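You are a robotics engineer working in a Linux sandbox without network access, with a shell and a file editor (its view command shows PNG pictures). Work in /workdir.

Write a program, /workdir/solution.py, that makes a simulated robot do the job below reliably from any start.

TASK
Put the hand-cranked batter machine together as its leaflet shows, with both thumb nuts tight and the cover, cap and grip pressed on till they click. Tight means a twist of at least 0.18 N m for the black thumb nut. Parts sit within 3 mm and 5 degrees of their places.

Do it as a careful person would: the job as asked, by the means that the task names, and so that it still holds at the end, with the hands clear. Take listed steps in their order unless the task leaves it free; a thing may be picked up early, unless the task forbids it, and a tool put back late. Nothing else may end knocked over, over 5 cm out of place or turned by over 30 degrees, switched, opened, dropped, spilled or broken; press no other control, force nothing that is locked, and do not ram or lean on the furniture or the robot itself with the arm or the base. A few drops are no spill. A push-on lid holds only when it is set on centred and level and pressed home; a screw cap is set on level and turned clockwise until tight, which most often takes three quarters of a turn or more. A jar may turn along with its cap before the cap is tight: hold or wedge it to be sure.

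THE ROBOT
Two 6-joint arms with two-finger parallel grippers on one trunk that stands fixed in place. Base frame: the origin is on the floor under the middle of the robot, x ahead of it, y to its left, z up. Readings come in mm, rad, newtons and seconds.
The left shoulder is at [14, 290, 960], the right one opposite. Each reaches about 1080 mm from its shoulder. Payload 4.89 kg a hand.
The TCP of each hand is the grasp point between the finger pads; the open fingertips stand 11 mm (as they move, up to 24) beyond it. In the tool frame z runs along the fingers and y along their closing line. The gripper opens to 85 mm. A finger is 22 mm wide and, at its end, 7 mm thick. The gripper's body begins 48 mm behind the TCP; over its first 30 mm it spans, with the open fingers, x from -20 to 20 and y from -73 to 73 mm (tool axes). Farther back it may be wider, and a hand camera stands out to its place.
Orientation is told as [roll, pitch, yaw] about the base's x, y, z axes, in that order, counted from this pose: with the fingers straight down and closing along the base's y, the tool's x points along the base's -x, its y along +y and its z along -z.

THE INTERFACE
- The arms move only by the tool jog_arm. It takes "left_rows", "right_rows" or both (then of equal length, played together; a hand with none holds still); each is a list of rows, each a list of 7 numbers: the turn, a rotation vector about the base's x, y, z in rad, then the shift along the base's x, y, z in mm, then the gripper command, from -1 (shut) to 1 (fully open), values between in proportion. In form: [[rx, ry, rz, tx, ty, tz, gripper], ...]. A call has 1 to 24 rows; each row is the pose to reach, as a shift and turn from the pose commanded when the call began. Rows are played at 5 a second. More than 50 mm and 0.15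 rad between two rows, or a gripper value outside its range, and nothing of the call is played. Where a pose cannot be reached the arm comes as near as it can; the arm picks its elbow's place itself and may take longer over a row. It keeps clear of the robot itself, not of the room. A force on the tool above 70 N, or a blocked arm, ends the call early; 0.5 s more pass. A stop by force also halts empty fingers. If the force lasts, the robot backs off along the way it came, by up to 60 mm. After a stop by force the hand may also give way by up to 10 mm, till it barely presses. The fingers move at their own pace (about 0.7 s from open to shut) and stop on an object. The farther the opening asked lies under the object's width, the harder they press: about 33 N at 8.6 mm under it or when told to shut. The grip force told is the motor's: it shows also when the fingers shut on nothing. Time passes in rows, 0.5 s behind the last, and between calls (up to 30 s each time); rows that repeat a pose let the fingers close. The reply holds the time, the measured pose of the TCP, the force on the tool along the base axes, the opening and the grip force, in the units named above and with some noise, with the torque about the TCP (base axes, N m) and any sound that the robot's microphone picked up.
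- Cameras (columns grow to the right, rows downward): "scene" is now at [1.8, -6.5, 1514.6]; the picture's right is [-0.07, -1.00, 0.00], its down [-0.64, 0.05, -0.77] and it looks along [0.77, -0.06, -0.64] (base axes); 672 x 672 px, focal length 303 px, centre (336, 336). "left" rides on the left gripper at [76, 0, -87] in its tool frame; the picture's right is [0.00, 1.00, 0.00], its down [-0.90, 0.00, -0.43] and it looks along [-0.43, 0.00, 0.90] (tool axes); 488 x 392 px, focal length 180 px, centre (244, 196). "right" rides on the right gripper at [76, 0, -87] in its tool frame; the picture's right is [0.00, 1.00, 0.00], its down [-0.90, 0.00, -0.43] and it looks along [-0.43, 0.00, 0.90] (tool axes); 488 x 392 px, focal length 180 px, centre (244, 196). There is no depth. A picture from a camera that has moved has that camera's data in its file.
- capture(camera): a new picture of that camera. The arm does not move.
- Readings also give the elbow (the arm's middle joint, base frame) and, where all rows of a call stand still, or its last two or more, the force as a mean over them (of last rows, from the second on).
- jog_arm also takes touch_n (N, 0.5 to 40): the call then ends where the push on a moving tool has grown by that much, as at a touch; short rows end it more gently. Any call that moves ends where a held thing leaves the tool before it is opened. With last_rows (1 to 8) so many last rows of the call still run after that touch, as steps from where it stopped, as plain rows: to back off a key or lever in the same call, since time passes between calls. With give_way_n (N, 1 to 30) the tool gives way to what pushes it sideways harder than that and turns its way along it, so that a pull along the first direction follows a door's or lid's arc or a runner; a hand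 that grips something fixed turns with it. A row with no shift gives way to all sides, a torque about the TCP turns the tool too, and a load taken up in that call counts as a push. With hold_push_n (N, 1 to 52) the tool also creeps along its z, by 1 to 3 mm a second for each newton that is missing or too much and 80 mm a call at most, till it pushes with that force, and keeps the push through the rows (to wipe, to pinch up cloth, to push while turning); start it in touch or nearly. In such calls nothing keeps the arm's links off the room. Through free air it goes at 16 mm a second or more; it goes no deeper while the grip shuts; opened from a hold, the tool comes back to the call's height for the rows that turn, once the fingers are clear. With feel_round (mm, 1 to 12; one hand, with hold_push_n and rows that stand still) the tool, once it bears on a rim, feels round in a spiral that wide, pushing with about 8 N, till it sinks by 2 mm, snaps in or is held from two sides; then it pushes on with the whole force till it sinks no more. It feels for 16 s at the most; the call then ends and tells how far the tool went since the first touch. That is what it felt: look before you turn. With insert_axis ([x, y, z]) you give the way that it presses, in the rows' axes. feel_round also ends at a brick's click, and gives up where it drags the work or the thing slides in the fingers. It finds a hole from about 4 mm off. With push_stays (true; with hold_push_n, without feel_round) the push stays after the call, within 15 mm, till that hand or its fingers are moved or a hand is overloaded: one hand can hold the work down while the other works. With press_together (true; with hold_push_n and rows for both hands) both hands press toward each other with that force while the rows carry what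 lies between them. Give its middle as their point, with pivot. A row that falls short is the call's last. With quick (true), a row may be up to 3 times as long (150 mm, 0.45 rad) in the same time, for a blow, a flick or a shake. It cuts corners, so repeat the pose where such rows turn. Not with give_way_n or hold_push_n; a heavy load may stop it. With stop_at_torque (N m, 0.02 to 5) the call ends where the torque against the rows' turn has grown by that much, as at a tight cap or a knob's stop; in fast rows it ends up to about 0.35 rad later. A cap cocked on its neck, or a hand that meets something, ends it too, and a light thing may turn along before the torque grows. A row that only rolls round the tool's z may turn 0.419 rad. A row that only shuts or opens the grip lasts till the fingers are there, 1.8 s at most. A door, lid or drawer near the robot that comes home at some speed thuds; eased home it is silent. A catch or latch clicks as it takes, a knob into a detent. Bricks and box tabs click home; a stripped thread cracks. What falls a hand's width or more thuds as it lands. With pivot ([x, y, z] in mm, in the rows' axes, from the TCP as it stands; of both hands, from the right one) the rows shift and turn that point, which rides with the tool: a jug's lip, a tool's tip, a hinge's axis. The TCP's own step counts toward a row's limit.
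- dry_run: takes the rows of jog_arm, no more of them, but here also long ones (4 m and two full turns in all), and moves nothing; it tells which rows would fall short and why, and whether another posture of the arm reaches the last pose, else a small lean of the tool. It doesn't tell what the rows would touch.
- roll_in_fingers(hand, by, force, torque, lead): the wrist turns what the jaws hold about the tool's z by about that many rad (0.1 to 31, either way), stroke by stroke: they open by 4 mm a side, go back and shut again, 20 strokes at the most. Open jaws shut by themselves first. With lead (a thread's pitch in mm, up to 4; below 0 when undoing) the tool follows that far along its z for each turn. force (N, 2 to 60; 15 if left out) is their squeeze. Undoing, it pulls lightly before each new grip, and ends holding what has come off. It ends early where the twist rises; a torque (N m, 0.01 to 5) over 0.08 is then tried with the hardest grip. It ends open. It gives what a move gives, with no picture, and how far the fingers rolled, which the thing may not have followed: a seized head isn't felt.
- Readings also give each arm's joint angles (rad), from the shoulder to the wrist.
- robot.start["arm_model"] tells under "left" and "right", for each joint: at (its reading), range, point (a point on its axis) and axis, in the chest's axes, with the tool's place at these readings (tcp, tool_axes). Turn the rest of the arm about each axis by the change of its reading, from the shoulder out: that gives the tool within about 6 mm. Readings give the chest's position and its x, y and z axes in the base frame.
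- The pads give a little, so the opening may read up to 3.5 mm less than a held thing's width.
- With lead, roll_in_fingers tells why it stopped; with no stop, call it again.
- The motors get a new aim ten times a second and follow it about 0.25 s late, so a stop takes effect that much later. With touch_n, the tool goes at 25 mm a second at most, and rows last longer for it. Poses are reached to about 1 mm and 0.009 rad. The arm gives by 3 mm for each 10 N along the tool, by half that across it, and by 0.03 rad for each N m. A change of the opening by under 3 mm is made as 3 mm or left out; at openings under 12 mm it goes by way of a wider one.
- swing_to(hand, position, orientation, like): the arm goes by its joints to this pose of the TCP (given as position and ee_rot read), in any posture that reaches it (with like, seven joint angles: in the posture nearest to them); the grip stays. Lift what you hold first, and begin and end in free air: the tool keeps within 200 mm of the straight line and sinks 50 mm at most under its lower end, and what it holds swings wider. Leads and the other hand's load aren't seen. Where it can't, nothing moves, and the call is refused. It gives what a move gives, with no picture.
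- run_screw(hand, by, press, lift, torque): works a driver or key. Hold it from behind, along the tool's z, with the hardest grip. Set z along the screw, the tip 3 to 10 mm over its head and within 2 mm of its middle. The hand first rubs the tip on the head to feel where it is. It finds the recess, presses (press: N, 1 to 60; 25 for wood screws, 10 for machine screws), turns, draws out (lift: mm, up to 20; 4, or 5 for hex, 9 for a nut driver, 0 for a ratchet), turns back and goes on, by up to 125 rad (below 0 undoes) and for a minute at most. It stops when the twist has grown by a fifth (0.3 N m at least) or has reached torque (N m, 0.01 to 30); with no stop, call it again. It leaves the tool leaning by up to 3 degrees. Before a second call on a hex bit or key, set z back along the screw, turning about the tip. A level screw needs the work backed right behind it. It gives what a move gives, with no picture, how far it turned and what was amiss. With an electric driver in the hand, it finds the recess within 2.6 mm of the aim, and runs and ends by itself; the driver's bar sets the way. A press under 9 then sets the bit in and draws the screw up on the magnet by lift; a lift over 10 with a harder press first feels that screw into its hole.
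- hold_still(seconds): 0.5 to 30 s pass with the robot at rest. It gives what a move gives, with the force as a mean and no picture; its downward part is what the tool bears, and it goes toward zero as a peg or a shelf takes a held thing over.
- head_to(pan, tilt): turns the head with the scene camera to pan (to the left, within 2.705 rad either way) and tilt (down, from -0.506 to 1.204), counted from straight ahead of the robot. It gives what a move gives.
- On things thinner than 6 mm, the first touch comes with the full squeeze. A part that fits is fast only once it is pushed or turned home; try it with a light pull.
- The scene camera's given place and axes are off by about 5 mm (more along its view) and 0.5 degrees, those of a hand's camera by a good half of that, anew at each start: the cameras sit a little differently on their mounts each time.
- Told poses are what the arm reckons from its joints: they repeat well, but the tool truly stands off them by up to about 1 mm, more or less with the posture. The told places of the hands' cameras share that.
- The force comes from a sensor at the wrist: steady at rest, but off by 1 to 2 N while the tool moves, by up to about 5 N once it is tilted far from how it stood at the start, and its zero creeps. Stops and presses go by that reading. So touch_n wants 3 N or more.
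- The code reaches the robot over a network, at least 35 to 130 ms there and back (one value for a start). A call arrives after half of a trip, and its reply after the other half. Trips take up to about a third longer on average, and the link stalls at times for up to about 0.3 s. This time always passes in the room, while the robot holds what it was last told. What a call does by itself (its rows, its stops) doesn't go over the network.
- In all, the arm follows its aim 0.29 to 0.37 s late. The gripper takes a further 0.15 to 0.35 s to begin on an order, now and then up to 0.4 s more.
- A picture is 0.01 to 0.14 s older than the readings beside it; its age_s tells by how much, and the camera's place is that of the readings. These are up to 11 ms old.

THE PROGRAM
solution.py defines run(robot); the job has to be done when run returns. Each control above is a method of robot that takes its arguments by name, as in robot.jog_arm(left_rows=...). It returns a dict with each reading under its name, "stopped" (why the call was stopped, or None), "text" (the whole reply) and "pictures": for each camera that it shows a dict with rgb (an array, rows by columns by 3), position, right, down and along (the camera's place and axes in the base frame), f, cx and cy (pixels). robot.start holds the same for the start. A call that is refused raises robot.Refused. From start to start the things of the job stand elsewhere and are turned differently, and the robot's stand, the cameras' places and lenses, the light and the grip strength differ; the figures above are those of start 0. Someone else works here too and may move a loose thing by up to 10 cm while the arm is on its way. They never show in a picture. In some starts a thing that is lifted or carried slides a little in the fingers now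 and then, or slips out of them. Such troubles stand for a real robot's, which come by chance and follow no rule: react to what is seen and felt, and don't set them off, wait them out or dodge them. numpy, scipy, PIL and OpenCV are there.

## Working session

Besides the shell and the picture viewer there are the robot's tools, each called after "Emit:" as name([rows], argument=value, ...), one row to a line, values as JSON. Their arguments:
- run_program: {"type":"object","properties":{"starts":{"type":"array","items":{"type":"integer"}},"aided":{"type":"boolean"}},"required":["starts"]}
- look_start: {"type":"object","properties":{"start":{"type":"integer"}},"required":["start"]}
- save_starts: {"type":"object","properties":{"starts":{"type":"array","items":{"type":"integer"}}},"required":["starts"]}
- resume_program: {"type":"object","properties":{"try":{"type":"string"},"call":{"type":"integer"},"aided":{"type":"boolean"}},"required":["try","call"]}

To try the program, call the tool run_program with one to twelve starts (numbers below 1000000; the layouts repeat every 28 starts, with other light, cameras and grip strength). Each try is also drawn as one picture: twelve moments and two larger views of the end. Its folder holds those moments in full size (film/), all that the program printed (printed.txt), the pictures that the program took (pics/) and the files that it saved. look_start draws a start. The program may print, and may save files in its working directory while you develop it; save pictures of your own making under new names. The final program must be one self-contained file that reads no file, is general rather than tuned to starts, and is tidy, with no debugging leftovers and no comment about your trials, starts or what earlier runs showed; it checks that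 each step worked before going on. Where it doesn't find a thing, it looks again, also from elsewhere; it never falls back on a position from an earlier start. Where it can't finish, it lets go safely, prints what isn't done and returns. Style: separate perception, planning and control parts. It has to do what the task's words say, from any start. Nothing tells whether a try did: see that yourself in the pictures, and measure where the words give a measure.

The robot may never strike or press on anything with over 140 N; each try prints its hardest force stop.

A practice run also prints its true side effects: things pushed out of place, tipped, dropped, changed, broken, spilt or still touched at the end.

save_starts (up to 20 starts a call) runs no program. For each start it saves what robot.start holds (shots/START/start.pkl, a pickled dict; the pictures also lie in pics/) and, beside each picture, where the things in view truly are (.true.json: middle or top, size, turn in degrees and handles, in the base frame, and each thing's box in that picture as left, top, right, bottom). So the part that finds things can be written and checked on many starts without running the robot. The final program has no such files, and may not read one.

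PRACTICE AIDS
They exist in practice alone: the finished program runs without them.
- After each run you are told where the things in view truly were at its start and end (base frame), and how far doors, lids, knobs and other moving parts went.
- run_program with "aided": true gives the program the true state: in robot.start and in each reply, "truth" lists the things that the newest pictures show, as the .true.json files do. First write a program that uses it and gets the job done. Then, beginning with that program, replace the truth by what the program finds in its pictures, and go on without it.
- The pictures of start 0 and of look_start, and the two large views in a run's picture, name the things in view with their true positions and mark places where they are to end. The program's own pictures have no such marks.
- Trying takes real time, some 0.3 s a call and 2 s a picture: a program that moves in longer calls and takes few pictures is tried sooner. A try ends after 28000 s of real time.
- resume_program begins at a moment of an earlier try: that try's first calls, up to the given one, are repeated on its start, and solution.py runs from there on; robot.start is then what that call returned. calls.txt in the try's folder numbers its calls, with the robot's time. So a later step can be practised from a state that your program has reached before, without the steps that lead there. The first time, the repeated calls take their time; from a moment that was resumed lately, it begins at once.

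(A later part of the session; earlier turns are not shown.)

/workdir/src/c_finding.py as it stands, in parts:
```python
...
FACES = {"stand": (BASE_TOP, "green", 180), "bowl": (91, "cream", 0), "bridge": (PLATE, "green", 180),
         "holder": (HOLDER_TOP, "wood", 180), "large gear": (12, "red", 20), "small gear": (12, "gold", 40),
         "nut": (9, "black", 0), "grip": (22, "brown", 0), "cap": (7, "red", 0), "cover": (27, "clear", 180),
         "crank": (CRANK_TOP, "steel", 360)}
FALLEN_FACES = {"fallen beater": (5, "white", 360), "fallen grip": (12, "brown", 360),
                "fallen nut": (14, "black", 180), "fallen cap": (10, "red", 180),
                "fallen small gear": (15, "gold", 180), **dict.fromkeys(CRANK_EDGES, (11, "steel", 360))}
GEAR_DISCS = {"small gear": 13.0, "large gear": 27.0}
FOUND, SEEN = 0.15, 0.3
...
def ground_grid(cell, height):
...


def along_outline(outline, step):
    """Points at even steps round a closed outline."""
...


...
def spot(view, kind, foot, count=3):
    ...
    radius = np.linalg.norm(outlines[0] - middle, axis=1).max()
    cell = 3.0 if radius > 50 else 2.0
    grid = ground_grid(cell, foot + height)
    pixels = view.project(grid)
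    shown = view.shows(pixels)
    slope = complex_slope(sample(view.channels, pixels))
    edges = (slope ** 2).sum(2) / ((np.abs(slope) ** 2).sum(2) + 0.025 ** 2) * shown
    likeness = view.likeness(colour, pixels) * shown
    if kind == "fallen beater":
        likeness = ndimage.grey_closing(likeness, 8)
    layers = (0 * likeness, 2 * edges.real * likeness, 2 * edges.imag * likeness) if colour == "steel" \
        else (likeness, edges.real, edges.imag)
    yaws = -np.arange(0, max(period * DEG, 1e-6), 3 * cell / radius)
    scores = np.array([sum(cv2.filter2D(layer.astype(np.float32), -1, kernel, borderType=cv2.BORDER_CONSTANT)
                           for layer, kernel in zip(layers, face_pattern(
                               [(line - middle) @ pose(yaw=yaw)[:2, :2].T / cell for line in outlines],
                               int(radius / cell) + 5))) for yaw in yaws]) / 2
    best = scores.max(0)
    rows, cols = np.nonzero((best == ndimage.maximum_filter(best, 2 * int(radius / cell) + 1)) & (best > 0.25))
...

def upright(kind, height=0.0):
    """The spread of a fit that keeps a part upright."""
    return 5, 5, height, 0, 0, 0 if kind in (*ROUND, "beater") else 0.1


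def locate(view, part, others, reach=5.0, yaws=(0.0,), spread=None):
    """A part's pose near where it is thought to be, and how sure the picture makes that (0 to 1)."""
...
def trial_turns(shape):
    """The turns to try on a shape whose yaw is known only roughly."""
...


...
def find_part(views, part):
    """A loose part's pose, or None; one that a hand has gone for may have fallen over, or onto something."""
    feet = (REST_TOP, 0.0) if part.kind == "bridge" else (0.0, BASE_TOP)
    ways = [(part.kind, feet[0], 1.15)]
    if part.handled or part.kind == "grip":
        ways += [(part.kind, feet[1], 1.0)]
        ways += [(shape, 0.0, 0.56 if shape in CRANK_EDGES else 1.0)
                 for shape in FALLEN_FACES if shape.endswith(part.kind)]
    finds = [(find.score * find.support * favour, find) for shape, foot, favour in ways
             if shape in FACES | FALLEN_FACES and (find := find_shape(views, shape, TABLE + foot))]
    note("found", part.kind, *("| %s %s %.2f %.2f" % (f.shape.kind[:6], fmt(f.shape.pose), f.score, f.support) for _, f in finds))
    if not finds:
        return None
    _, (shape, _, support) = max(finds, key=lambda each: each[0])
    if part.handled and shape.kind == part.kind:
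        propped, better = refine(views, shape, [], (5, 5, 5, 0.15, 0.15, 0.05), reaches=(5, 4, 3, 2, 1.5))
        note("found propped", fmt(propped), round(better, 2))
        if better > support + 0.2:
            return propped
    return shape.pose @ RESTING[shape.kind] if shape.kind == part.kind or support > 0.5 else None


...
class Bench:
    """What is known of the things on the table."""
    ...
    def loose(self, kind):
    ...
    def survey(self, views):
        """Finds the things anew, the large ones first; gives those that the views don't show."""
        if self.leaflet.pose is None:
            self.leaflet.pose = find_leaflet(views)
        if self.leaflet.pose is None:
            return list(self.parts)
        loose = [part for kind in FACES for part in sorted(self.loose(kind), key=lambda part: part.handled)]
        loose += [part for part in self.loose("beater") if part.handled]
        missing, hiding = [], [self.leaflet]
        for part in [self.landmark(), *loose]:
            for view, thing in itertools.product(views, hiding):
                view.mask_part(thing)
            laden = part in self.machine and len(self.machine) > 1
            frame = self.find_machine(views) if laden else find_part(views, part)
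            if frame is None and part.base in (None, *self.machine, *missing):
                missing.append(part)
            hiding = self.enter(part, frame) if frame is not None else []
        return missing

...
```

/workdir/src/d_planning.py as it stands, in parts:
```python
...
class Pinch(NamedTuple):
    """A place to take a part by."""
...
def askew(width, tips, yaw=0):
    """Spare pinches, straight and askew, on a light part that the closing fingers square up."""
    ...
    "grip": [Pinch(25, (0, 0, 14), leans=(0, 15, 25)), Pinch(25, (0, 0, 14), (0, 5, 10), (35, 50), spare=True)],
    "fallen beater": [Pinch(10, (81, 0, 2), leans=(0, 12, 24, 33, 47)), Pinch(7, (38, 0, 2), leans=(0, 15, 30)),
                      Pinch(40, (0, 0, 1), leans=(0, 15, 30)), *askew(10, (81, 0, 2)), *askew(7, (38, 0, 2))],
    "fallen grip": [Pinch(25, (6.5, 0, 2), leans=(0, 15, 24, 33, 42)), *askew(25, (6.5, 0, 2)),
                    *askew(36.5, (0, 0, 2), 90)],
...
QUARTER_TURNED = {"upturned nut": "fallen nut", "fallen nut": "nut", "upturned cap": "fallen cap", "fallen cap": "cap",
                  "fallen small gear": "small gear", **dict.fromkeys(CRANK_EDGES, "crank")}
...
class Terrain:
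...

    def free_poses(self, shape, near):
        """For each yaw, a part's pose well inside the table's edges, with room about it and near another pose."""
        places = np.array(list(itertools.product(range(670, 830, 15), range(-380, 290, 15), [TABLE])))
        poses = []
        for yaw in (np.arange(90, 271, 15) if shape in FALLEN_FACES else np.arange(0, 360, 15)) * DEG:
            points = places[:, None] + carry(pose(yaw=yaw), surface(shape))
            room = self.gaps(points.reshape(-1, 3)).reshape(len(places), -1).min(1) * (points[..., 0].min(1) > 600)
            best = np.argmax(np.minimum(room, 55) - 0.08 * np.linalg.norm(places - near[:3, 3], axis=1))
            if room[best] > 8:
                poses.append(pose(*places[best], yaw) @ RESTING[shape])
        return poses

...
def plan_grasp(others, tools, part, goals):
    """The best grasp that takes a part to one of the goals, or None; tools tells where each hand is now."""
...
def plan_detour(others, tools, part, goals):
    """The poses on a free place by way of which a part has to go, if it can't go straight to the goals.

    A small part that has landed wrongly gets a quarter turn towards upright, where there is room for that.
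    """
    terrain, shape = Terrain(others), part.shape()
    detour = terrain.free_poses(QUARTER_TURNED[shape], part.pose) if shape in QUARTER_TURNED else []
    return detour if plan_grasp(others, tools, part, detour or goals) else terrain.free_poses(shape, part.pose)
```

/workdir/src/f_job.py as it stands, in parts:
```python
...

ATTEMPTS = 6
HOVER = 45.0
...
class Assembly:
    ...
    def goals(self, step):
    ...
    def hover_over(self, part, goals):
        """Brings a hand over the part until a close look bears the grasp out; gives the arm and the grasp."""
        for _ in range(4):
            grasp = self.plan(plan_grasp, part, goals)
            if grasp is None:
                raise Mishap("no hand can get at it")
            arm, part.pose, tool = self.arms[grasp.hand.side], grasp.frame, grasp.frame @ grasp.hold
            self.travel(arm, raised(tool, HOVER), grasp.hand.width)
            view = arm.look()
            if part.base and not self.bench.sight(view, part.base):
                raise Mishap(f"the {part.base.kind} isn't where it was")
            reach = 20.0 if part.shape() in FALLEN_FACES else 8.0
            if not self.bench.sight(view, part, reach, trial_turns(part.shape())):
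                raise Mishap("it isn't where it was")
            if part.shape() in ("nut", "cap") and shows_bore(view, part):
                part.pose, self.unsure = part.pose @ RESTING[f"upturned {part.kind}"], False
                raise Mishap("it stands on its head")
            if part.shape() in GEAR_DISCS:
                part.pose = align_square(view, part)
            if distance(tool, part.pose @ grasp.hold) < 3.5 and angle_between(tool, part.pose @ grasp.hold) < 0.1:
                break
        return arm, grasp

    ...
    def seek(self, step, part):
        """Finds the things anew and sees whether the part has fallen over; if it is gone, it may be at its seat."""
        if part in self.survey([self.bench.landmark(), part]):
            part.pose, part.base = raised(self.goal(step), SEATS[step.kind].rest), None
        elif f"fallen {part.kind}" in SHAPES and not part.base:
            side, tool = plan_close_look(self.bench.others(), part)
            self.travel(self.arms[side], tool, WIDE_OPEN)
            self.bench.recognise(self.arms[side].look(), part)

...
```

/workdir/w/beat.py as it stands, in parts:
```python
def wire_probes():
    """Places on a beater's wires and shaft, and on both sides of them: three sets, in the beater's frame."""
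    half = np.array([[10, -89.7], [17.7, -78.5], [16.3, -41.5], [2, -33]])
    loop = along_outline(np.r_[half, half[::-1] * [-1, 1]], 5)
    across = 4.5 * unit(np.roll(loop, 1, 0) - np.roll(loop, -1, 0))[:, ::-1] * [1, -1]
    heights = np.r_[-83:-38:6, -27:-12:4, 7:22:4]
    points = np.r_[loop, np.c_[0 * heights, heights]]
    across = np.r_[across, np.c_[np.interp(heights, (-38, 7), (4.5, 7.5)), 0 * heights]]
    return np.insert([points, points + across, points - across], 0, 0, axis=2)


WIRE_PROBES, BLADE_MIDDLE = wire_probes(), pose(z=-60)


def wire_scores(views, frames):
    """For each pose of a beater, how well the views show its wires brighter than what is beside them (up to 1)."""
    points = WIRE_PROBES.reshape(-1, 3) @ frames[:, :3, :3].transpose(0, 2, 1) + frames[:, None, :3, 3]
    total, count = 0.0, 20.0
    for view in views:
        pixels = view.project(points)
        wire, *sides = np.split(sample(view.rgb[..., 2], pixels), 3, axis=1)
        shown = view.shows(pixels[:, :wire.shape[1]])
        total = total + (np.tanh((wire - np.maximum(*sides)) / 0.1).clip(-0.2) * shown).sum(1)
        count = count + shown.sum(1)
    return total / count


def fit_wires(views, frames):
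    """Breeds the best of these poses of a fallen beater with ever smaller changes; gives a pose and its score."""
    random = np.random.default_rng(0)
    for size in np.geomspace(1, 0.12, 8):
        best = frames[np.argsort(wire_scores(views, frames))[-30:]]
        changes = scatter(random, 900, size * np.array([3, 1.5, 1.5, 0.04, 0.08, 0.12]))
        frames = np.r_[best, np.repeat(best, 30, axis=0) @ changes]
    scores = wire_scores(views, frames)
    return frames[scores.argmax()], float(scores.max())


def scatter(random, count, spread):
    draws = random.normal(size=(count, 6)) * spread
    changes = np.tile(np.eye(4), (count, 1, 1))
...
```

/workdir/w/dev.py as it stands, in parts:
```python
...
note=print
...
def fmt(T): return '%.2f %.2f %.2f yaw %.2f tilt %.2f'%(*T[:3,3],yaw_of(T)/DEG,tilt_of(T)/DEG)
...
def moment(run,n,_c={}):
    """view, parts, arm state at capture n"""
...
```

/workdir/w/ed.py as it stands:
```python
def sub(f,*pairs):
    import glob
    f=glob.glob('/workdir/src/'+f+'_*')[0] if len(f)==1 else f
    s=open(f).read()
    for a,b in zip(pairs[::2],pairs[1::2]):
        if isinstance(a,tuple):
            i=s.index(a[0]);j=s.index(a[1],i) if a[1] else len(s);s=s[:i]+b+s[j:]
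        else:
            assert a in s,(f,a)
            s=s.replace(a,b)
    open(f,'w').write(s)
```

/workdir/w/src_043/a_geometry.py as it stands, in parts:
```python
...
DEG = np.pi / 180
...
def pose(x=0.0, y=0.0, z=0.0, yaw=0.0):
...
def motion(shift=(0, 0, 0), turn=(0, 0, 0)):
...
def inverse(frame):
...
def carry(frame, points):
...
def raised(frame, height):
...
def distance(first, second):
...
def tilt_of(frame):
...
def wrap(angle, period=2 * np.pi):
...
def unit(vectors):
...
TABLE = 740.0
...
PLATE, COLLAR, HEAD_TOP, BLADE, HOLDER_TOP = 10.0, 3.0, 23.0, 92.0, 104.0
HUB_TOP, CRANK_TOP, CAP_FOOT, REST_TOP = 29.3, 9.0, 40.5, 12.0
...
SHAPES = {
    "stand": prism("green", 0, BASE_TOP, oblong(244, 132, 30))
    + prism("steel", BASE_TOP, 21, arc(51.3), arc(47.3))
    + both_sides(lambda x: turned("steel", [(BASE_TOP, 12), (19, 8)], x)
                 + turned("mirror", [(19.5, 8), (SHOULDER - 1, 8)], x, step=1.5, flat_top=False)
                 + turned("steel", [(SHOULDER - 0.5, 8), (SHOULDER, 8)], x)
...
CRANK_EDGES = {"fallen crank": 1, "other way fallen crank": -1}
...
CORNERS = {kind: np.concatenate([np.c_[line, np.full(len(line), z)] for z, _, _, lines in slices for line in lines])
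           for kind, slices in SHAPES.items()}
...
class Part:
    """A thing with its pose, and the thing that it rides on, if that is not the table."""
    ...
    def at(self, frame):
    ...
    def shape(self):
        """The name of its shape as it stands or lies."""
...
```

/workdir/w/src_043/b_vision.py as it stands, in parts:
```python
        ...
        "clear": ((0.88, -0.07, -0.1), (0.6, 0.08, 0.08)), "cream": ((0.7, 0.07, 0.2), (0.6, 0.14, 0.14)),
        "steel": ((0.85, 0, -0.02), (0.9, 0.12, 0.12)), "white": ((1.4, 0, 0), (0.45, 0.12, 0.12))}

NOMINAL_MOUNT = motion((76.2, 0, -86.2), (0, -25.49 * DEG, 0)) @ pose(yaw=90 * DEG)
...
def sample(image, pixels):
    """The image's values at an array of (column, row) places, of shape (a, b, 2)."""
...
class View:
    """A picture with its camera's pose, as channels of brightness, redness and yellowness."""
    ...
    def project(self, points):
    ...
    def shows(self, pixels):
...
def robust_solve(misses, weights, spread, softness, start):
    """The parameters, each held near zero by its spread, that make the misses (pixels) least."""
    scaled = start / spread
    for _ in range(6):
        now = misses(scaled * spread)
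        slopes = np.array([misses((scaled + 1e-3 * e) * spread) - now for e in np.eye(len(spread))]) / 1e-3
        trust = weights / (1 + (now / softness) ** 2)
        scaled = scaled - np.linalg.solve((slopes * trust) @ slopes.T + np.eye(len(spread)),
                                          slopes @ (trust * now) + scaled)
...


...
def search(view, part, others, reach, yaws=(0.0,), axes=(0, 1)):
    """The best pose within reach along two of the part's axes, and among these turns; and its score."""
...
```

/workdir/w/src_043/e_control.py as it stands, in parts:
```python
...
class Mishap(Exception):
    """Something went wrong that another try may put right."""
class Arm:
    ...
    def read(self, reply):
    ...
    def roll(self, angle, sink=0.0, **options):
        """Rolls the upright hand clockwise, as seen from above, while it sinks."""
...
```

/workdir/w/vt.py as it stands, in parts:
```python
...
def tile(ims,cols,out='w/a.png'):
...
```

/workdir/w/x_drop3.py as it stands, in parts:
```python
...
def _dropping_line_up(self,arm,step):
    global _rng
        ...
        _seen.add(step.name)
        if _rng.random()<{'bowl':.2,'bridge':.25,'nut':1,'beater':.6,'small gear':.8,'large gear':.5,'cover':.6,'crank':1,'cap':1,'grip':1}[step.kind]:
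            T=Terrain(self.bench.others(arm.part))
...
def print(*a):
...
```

```bash
cd /workdir && cat > /tmp/e1.py <<'EOF'
exec(open('w/ed.py').read())
sub('c',
'''def upright(kind, height=0.0):''',
'''def wire_probes():
    """Places on a beater's wires and shaft, and on both sides of them: three sets, in the beater's frame."""
    half = np.array([[10, -89.7], [17.7, -78.5], [16.3, -41.5], [2, -33]])
    loop = along_outline(np.r_[half, half[::-1] * [-1, 1]], 5)
    across = 4.5 * unit(np.roll(loop, 1, 0) - np.roll(loop, -1, 0))[:, ::-1] * [1, -1]
    heights = np.r_[-83:-38:6, -27:-12:4, 7:22:4]
    points = np.r_[loop, np.c_[0 * heights, heights]]
    across = np.r_[across, np.c_[np.interp(heights, (-38, 7), (4.5, 7.5)), 0 * heights]]
    return np.insert([points, points + across, points - across], 0, 0, axis=2)


WIRE_PROBES, BLADE_MIDDLE = wire_probes(), pose(z=-60)


def wire_scores(views, frames):
    """For each pose of a beater, how well the views show its wires brighter than what is beside them (up to 1)."""
    points = WIRE_PROBES.reshape(-1, 3) @ frames[:, :3, :3].transpose(0, 2, 1) + frames[:, None, :3, 3]
    total, count = 0.0, 20.0
    for view in views:
        pixels = view.project(points)
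        wire, *sides = np.split(sample(view.rgb[..., 2], pixels), 3, axis=1)
        shown = view.shows(pixels[:, :wire.shape[1]])
        total = total + (np.tanh((wire - np.maximum(*sides)) / 0.1).clip(-0.2) * shown).sum(1)
        count = count + shown.sum(1)
    return total / count


def scatter(random, count, spread):
    """Random changes to a beater's pose, about the middle of its blade."""
    draws = random.normal(size=(count, 6)) * spread
    changes = np.tile(np.eye(4), (count, 1, 1))
    changes[:, :3, :3], changes[:, :3, 3] = Rotation.from_rotvec(draws[:, 3:]).as_matrix(), draws[:, :3]
    return BLADE_MIDDLE @ changes @ inverse(BLADE_MIDDLE)


def settled(frame):
    """A fallen beater's pose with its blade level from side to side, and on the table if it is close to that."""
    frame = pose(*frame[:3, 3], np.arctan2(frame[1, 2], frame[0, 2])) @ motion(turn=(0, tilt_of(frame), 0))
    gap = carry(frame, CORNERS["beater"])[:, 2].min() - TABLE
    return raised(frame, -gap) if gap < 4 else frame


def fit_wires(views, frames):
    """Improves the best of these poses of a fallen beater by ever smaller changes; gives a pose and its score."""
    random = np.random.default_rng(0)
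    for size in np.geomspace(1, 0.12, 8):
        best = frames[np.argsort(wire_scores(views, frames))[-30:]]
        changes = scatter(random, 900, size * np.array([3, 1.5, 1.5, 0.04, 0.08, 0.12]))
        frames = np.r_[best, np.repeat(best, 30, axis=0) @ changes]
    scores = wire_scores(views, frames)
    return settled(frames[scores.argmax()]), float(scores.max())


def spot_blade(view, height):
    """The score and the pose of the likeliest beater that lies level at this height."""
    grid = ground_grid(2.0, height)
    pixels = view.project(grid)
    blue = sample(view.rgb[..., 2], pixels)
    ridges = np.tanh((blue - cv2.GaussianBlur(blue, None, 2)) / 0.06) * view.shows(pixels)
    spots = []
    for yaw in np.arange(0, 360, 6) * DEG:
        frame = pose(yaw=yaw) @ motion(turn=(0, np.pi / 2, 0)) @ inverse(BLADE_MIDDLE)
        kernel = np.zeros((87, 87), np.float32)
        cols, rows = np.round(carry(frame, WIRE_PROBES)[..., :2] / 2 + 43).astype(int).T
        np.add.at(kernel, (rows, cols), (2, -1, -1))
        _, score, _, (col, row) = cv2.minMaxLoc(cv2.filter2D(ridges, -1, kernel))
        spots.append((score, motion(grid[row, col]) @ frame))
    return max(spots, key=lambda each: each[0])


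def find_fallen_beater(views):
    """The pose of a beater that lies on the table, propped up on something or on top of the holder; or None."""
    spots = [(*spot_blade(view, TABLE + height), view) for view in views for height in (5, 28, HOLDER_TOP + 10)]
    fits = [(None, 0.45)]
    for _, frame, view in sorted(spots, key=lambda each: -each[0])[:4]:
        frames = frame @ scatter(np.random.default_rng(0), 4000, (0, 1, 1.5, 0.06, 0.2, 0.2))
        frames[:, :3, 3] += np.outer(np.linspace(-20, 20, 4000), unit((view.camera - frame @ BLADE_MIDDLE)[:3, 3]))
        fits.append(fit_wires(views, frames))
    note("beater fits", *("| %s %.2f" % (fmt(f), s) for f, s in fits[1:]))
    return max(fits, key=lambda fit: fit[1])[0]


def upright(kind, height=0.0):''')
EOF
python /tmp/e1.py
cat > w/tb3.py <<'EOF'
exec(open('/workdir/w/dev.py').read());note=lambda *a:None
import re
rng=np.random.default_rng(1)
for d in sorted(glob.glob('runs/044_*')):
    run=d[5:];L=open(d+'/calls_log.txt').read().splitlines();seen=set()
    for i,l in enumerate(L):
        m=re.search(r'(sight|gripped) beater (\S+) (\S+) (\S+) yaw (\S+) tilt (8\S+)',l)
        if not m: continue
        c=[x for x in L[:i] if 'capture' in x][-1];n=int(c.split()[0][1:])
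        v,P,a=moment(run,n);log=moment.__defaults__[0][run][0]
        T=[t for t in log[n][2]['truth'] if 'paddle' in t['name'] and t['tilt']>30]
        if not T: continue
        t=min(T,key=lambda t:np.hypot(t['centre'][0]-float(m[2]),t['centre'][1]-float(m[3])))
        key=(m[1],round(t['centre'][0]/8))
        if key in seen: continue
        seen.add(key)
        y=min((t['yaw'],t['yaw']+180),key=lambda y:abs(wrap((y-float(m[5]))*DEG)))
        best=None
        for y in (t['yaw'],t['yaw']+180):
            F=pose(*t['centre'],y*DEG)@motion(turn=(0,t['tilt']*DEG,0))@pose(z=34.5)
            s=fit_wires([v],F@scatter(rng,1000,(1,1,1,.01,.01,.01)))[1]
            if not best or s>best[0]:best=(s,F)
        F=best[1];G=motion(rng.normal(size=3)*2)@F@motion(turn=rng.normal(size=3)*.03);G=settled(G)
        others=[p for p in P if p.pose is not None and (p.kind!='beater' or p.pose[2,3]>800)]
        def err(X): return '%s ax %4.1f %4.1f'%((carry(inverse(F),carry(X,(0,0,15)))-(0,0,15)).round(1),*((F[:3,:3].T@X[:3,2])[:2]/DEG))
        A,qa=fit_wires([v],G@scatter(rng,4000,(1,6,6,.08,.02,.05)))
        B,qb=locate(v,Part('beater',G),others,8.,np.arange(-6,7,3)*DEG)
        print(run[9:],n,m[1][0],'wire %.2f'%qa,err(A),'| edge %.2f'%qb,err(B),flush=True)
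EOF
python w/tb3.py
```

```text
301 373 s wire 0.67 [-6.9  1.  -1.3] ax -0.3  1.0 | edge 0.80 [ 0.4  0.6 -0.5] ax  1.5 -0.1
301 377 g wire 0.58 [-4.8 -2.8 -2.1] ax -2.9 -1.6 | edge 0.81 [ 0.4 -0.  -0.9] ax  2.1  0.1
301 389 s wire 0.62 [-0.4  2.5  3.1] ax -0.7  1.9 | edge 0.60 [ 1.7 -0.8  4.8] ax  3.3  0.1
301 393 g wire 0.65 [0.2 1.4 2. ] ax -0.1  1.0 | edge 0.79 [-2.3 -2.7  1.6] ax -1.7 -2.4
304 267 s wire 0.66 [ 1.2 -2.1 -2.3] ax  3.4 -0.3 | edge 0.66 [ 0.1 -1.6  1.5] ax  1.1 -0.9
304 341 g wire 0.33 [ 2.6 -7.7  0.7] ax 20.2  6.6 | edge 0.00 [-0.  -5.7 -0.4] ax -1.0 -0.5
304 353 s wire 0.53 [0.6 0.5 1.6] ax  1.5  0.9 | edge 0.55 [ 0.3  0.3 -1.2] ax  1.7  1.3
304 359 g wire 0.43 [-23.9  -0.5   3.5] ax -13.5  1.0 | edge 0.39 [ 0.5 -1.5 -0.5] ax  2.5 -0.1
305 315 s wire 0.66 [0.6 0.3 1.2] ax  1.6  0.8 | edge 0.70 [0.3 2.1 0.5] ax  0.8  0.8
305 338 s wire 0.66 [ 2.2 -1.  -0. ] ax  8.8 -0.5 | edge 0.76 [-0.7  1.4 -0.4] ax -0.7  0.1
306 240 s wire 0.66 [3.8 3.3 0.2] ax 15.5  3.0 | edge 0.67 [-3.7 -1.   0.1] ax -2.3 -0.4
306 244 g wire 0.64 [-21.9  -4.9  -1.7] ax -12.2 -2.6 | edge 0.59 [-7.9 -8.8  0.5] ax -4.4 -6.1
306 255 s wire 0.61 [ 0.3 -1.1  1.2] ax  0.7 -1.8 | edge 0.54 [-2.9  0.  -0.7] ax -1.9 -0.6
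306 259 g wire 0.45 [-14.1   6.2   4.8] ax -8.3  8.8 | edge 0.55 [-5.8 -7.9 -4.9] ax -3.4 -5.1
309 371 s wire 0.58 [ 0.4  0.1 -0.5] ax  1.7  0.4 | edge 0.74 [-0.3  0.3  0.6] ax -0.6 -0.3
309 375 g wire 0.41 [-15.2   4.3  -1.7] ax -8.5  2.9 | edge 0.54 [-5.2 -9.6 -6.9] ax -3.0 -5.1
309 386 s wire 0.55 [ 0.5 -2.8  0.6] ax  1.6 -2.3 | edge 0.76 [-0.9 -1.2  1.7] ax -0.9 -0.2
309 390 g wire 0.31 [-18.5  13.1  -5.1] ax -10.2 -1.3 | edge 0.53 [0.5 0.9 2.2] ax  1.0 -2.4
```

```bash
cd /workdir && cat > /tmp/e2.py <<'EOF'
exec(open('w/ed.py').read())
sub('c',
('FALLEN_FACES = {','GEAR_DISCS ='),
'''FALLEN_FACES = {"fallen grip": (12, "brown", 360), "fallen nut": (14, "black", 180), "fallen cap": (10, "red", 180),
                "fallen small gear": (15, "gold", 180), **dict.fromkeys(CRANK_EDGES, (11, "steel", 360))}
''',
'''    if kind == "fallen beater":
        likeness = ndimage.grey_closing(likeness, 8)
''','',
'''    feet = (REST_TOP, 0.0) if part.kind''','''    if part.kind == "beater":
        return find_fallen_beater(views)
    feet = (REST_TOP, 0.0) if part.kind''',
'''             if shape in FACES | FALLEN_FACES and (find''','''             if (find''',
'''        loose = [part for kind in FACES for part in sorted(self.loose(kind), key=lambda part: part.handled)]
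        loose += [part for part in self.loose("beater") if part.handled]
''','''        loose = [part for part in self.loose("beater") if part.handled]
        loose += [part for kind in FACES for part in sorted(self.loose(kind), key=lambda part: part.handled)]
''')
sub('b',''',
        "steel": ((0.85, 0, -0.02), (0.9, 0.12, 0.12)), "white": ((1.4, 0, 0), (0.45, 0.12, 0.12))}''',''',
        "steel": ((0.85, 0, -0.02), (0.9, 0.12, 0.12))}''')
sub('d',
('    "fallen beater": [Pinch','    "fallen grip": [Pinch'),
'''    "fallen beater": [Pinch(10, (81, 0, 2), leans=(0, 12, 24, 33, 47)), Pinch(40, (0, 0, 1), leans=(0, 15, 30)),
                      *askew(14, (45, 0, 2)), *askew(10, (81, 0, 2)), *askew(22, (61.5, 0, 2))],
''',
'def free_poses(self, shape, near):','def free_poses(self, shape, near, wanted_room=55):',
'if shape in FALLEN_FACES else np.arange(0, 360, 15)','if "fallen" in shape else np.arange(0, 360, 15)',
'np.minimum(room, 55)','np.minimum(room, wanted_room)',
('''    detour = terrain.free_poses(QUARTER_TURNED''','''

# ====''' if False else None),
'''    if shape in QUARTER_TURNED or not plan_grasp(others, tools, part, goals):
        for next_shape, room in itertools.product((QUARTER_TURNED.get(shape), shape), (110, 55)):
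            detour = next_shape and terrain.free_poses(next_shape, part.pose, room)
            if detour and plan_grasp(others, tools, part, detour):
                return detour
    return None


''',
'''    """The poses on a free place by way of which a part has to go, if it can't go straight to the goals.''',
'''    """The poses on a free place by way of which a part has to go if it can't go straight to the goals; or None.''')
sub('f','ATTEMPTS = 6','ATTEMPTS = 8',
'if part.shape() in FALLEN_FACES else 8.0','if "fallen" in part.shape() else 8.0',
'''trial_turns(part.shape())):
                raise Mishap("it isn't where it was")''','''trial_turns(part.shape())):
                part.base = None
                raise Mishap("it isn't where it was")''',
'''        for _ in range(4):
            detour =''','''        for _ in range(6):
            detour =''',
'''elif f"fallen {part.kind}" in SHAPES and not part.base:''','''elif f"fallen {part.kind}" in FALLEN_FACES:''')
EOF
python /tmp/e2.py; tail -22 src/d_planning.py; cat > w/tb4.py <<'EOF'
exec(open('/workdir/w/tb.py').read())
Bs=[c for c in C if c['kind']=='beater' and (c['run'][:3]=='044' or c['name'][0]=='l')]
for c in Bs[int(sys.argv[1])::2]:
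    S=c['state'];views=[View(dict(p,rgb=cv2.imdecode(p['rgb'],1)),max(S['arms'][sd]['mounts'],key=lambda m:m[1])[0],85) for sd,p in c['pics']]
    P=[Part(k,T) for k,T,b in S['parts']]
    for p,(k,T,b) in zip(P,S['parts']): p.base=None if b is None else P[b]
    B=Bench();B.parts=P;B.leaflet=P[0];B.machine=[P[i] for i in S['machine']]
    b=B.loose('beater')[0];b.handled=True
    old={p:p.pose for p in P};miss=B.survey(views)
    print(c['run'][9:],c['name'][0],'z%d t%d'%(c['true'][2]-740,c['true'][4]),b.shape(),(carry(b.pose,(0,0,-34.5))-c['true'][:3]).round(),'tilt %.0f'%(tilt_of(b.pose)/DEG),'missing',[p.kind for p in miss],'moved',[(p.kind,round(distance(p.pose,old[p]))) for p in P if p is not b and distance(p.pose,old[p])>6 and not any(q.kind==p.kind and distance(p.pose,old[q])<6 for q in P)],flush=True)
EOF
(python w/tb4.py 0 > /tmp/tb0.txt & python w/tb4.py 1 > /tmp/tb1.txt; wait); cat /tmp/tb0.txt /tmp/tb1.txt | sort
```

```text
    for _, grasp, goal in sorted(ways, key=lambda way: way[0])[:40]:
        loaded = Hand(grasp.hand.side, grasp.width, carry(inverse(grasp.hold), surface(part.kind)))
        if terrain.route(loaded, grasp.frame @ grasp.hold, goal @ grasp.hold):
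            note("plan", shape, grasp.hand[:2], fmt(grasp.frame @ grasp.hold @ FINGERS_DOWN), "room %.0f cost %.1f set" % (surroundings.room(grasp.hand, grasp.frame @ grasp.hold), _), fmt(goal @ grasp.hold @ FINGERS_DOWN))
            return grasp
    return None


def plan_detour(others, tools, part, goals):
    """The poses on a free place by way of which a part has to go if it can't go straight to the goals; or None.

    A small part that has landed wrongly gets a quarter turn towards upright, where there is room for that.
    """
    terrain, shape = Terrain(others), part.shape()
    if shape in QUARTER_TURNED or not plan_grasp(others, tools, part, goals):
        for next_shape, room in itertools.product((QUARTER_TURNED.get(shape), shape), (110, 55)):
            detour = next_shape and terrain.free_poses(next_shape, part.pose, room)
            if detour and plan_grasp(others, tools, part, detour):
                return detour
    return None


300 l z124 t70 fallen beater [-2. -1.  3.] tilt 67 missing ['holder'] moved []
300 r z24 t67 fallen beater [-1. -1.  0.] tilt 67 missing [] moved [('cover', 11)]
301 l z8 t85 fallen beater [-2.  0.  0.] tilt 86 missing [] moved []
303 l z10 t89 fallen beater [-2.  1.  1.] tilt 90 missing [] moved []
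304 l z15 t96 fallen beater [ 1. -1. -1.] tilt 95 missing ['small gear'] moved []
304 r z8 t85 fallen beater [ 1. -1.  0.] tilt 85 missing [] moved [('crank', 335)]
305 r z8 t85 fallen beater [-0.  1.  1.] tilt 83 missing [] moved []
306 l z8 t85 fallen beater [-0.  0.  0.] tilt 86 missing [] moved []
306 r z112 t85 fallen beater [1. 3. 1.] tilt 85 missing [] moved []
308 l z8 t85 fallen beater [-0.  0.  4.] tilt 85 missing [] moved []
309 l z112 t85 fallen beater [-1.  0.  2.] tilt 83 missing [] moved []
309 r z8 t85 fallen beater [0. 0. 0.] tilt 85 missing [] moved []
32 l z8 t85 fallen beater [ 0. -1.  0.] tilt 84 missing [] moved []
33 l z8 t85 fallen beater [ 1.  1. -0.] tilt 84 missing [] moved []
34 l z29 t75 fallen beater [-1. -0.  0.] tilt 75 missing [] moved []
35 l z11 t90 fallen beater [ 1.  1. -1.] tilt 88 missing [] moved []
36 l z8 t85 fallen beater [ 1. -0.  1.] tilt 86 missing [] moved []
37 l z8 t85 fallen beater [ 1. -1.  1.] tilt 87 missing [] moved []
38 l z11 t91 fallen beater [-2.  1.  4.] tilt 90 missing [] moved []
39 l z8 t85 fallen beater [ 0. -0.  0.] tilt 85 missing [] moved []
40 l z124 t70 fallen beater [-0. -1.  1.] tilt 69 missing ['holder'] moved []
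41 l z8 t85 fallen beater [-1. -2.  2.] tilt 88 missing [] moved []
```

```bash
cd /workdir && sed -i 's/if gap < 4 else frame/if gap < 6 else frame/' src/c_finding.py && sed "s/'nut':1,'beater':.6,'small gear':.8/'nut':.5,'beater':.9,'small gear':.4/" w/x_drop3.py > w/x_drop4.py && python w/build.py dev w/x_drop4.py && python -c "
import ast;ast.parse(open('solution.py').read())"
```

```text
(no output)
```

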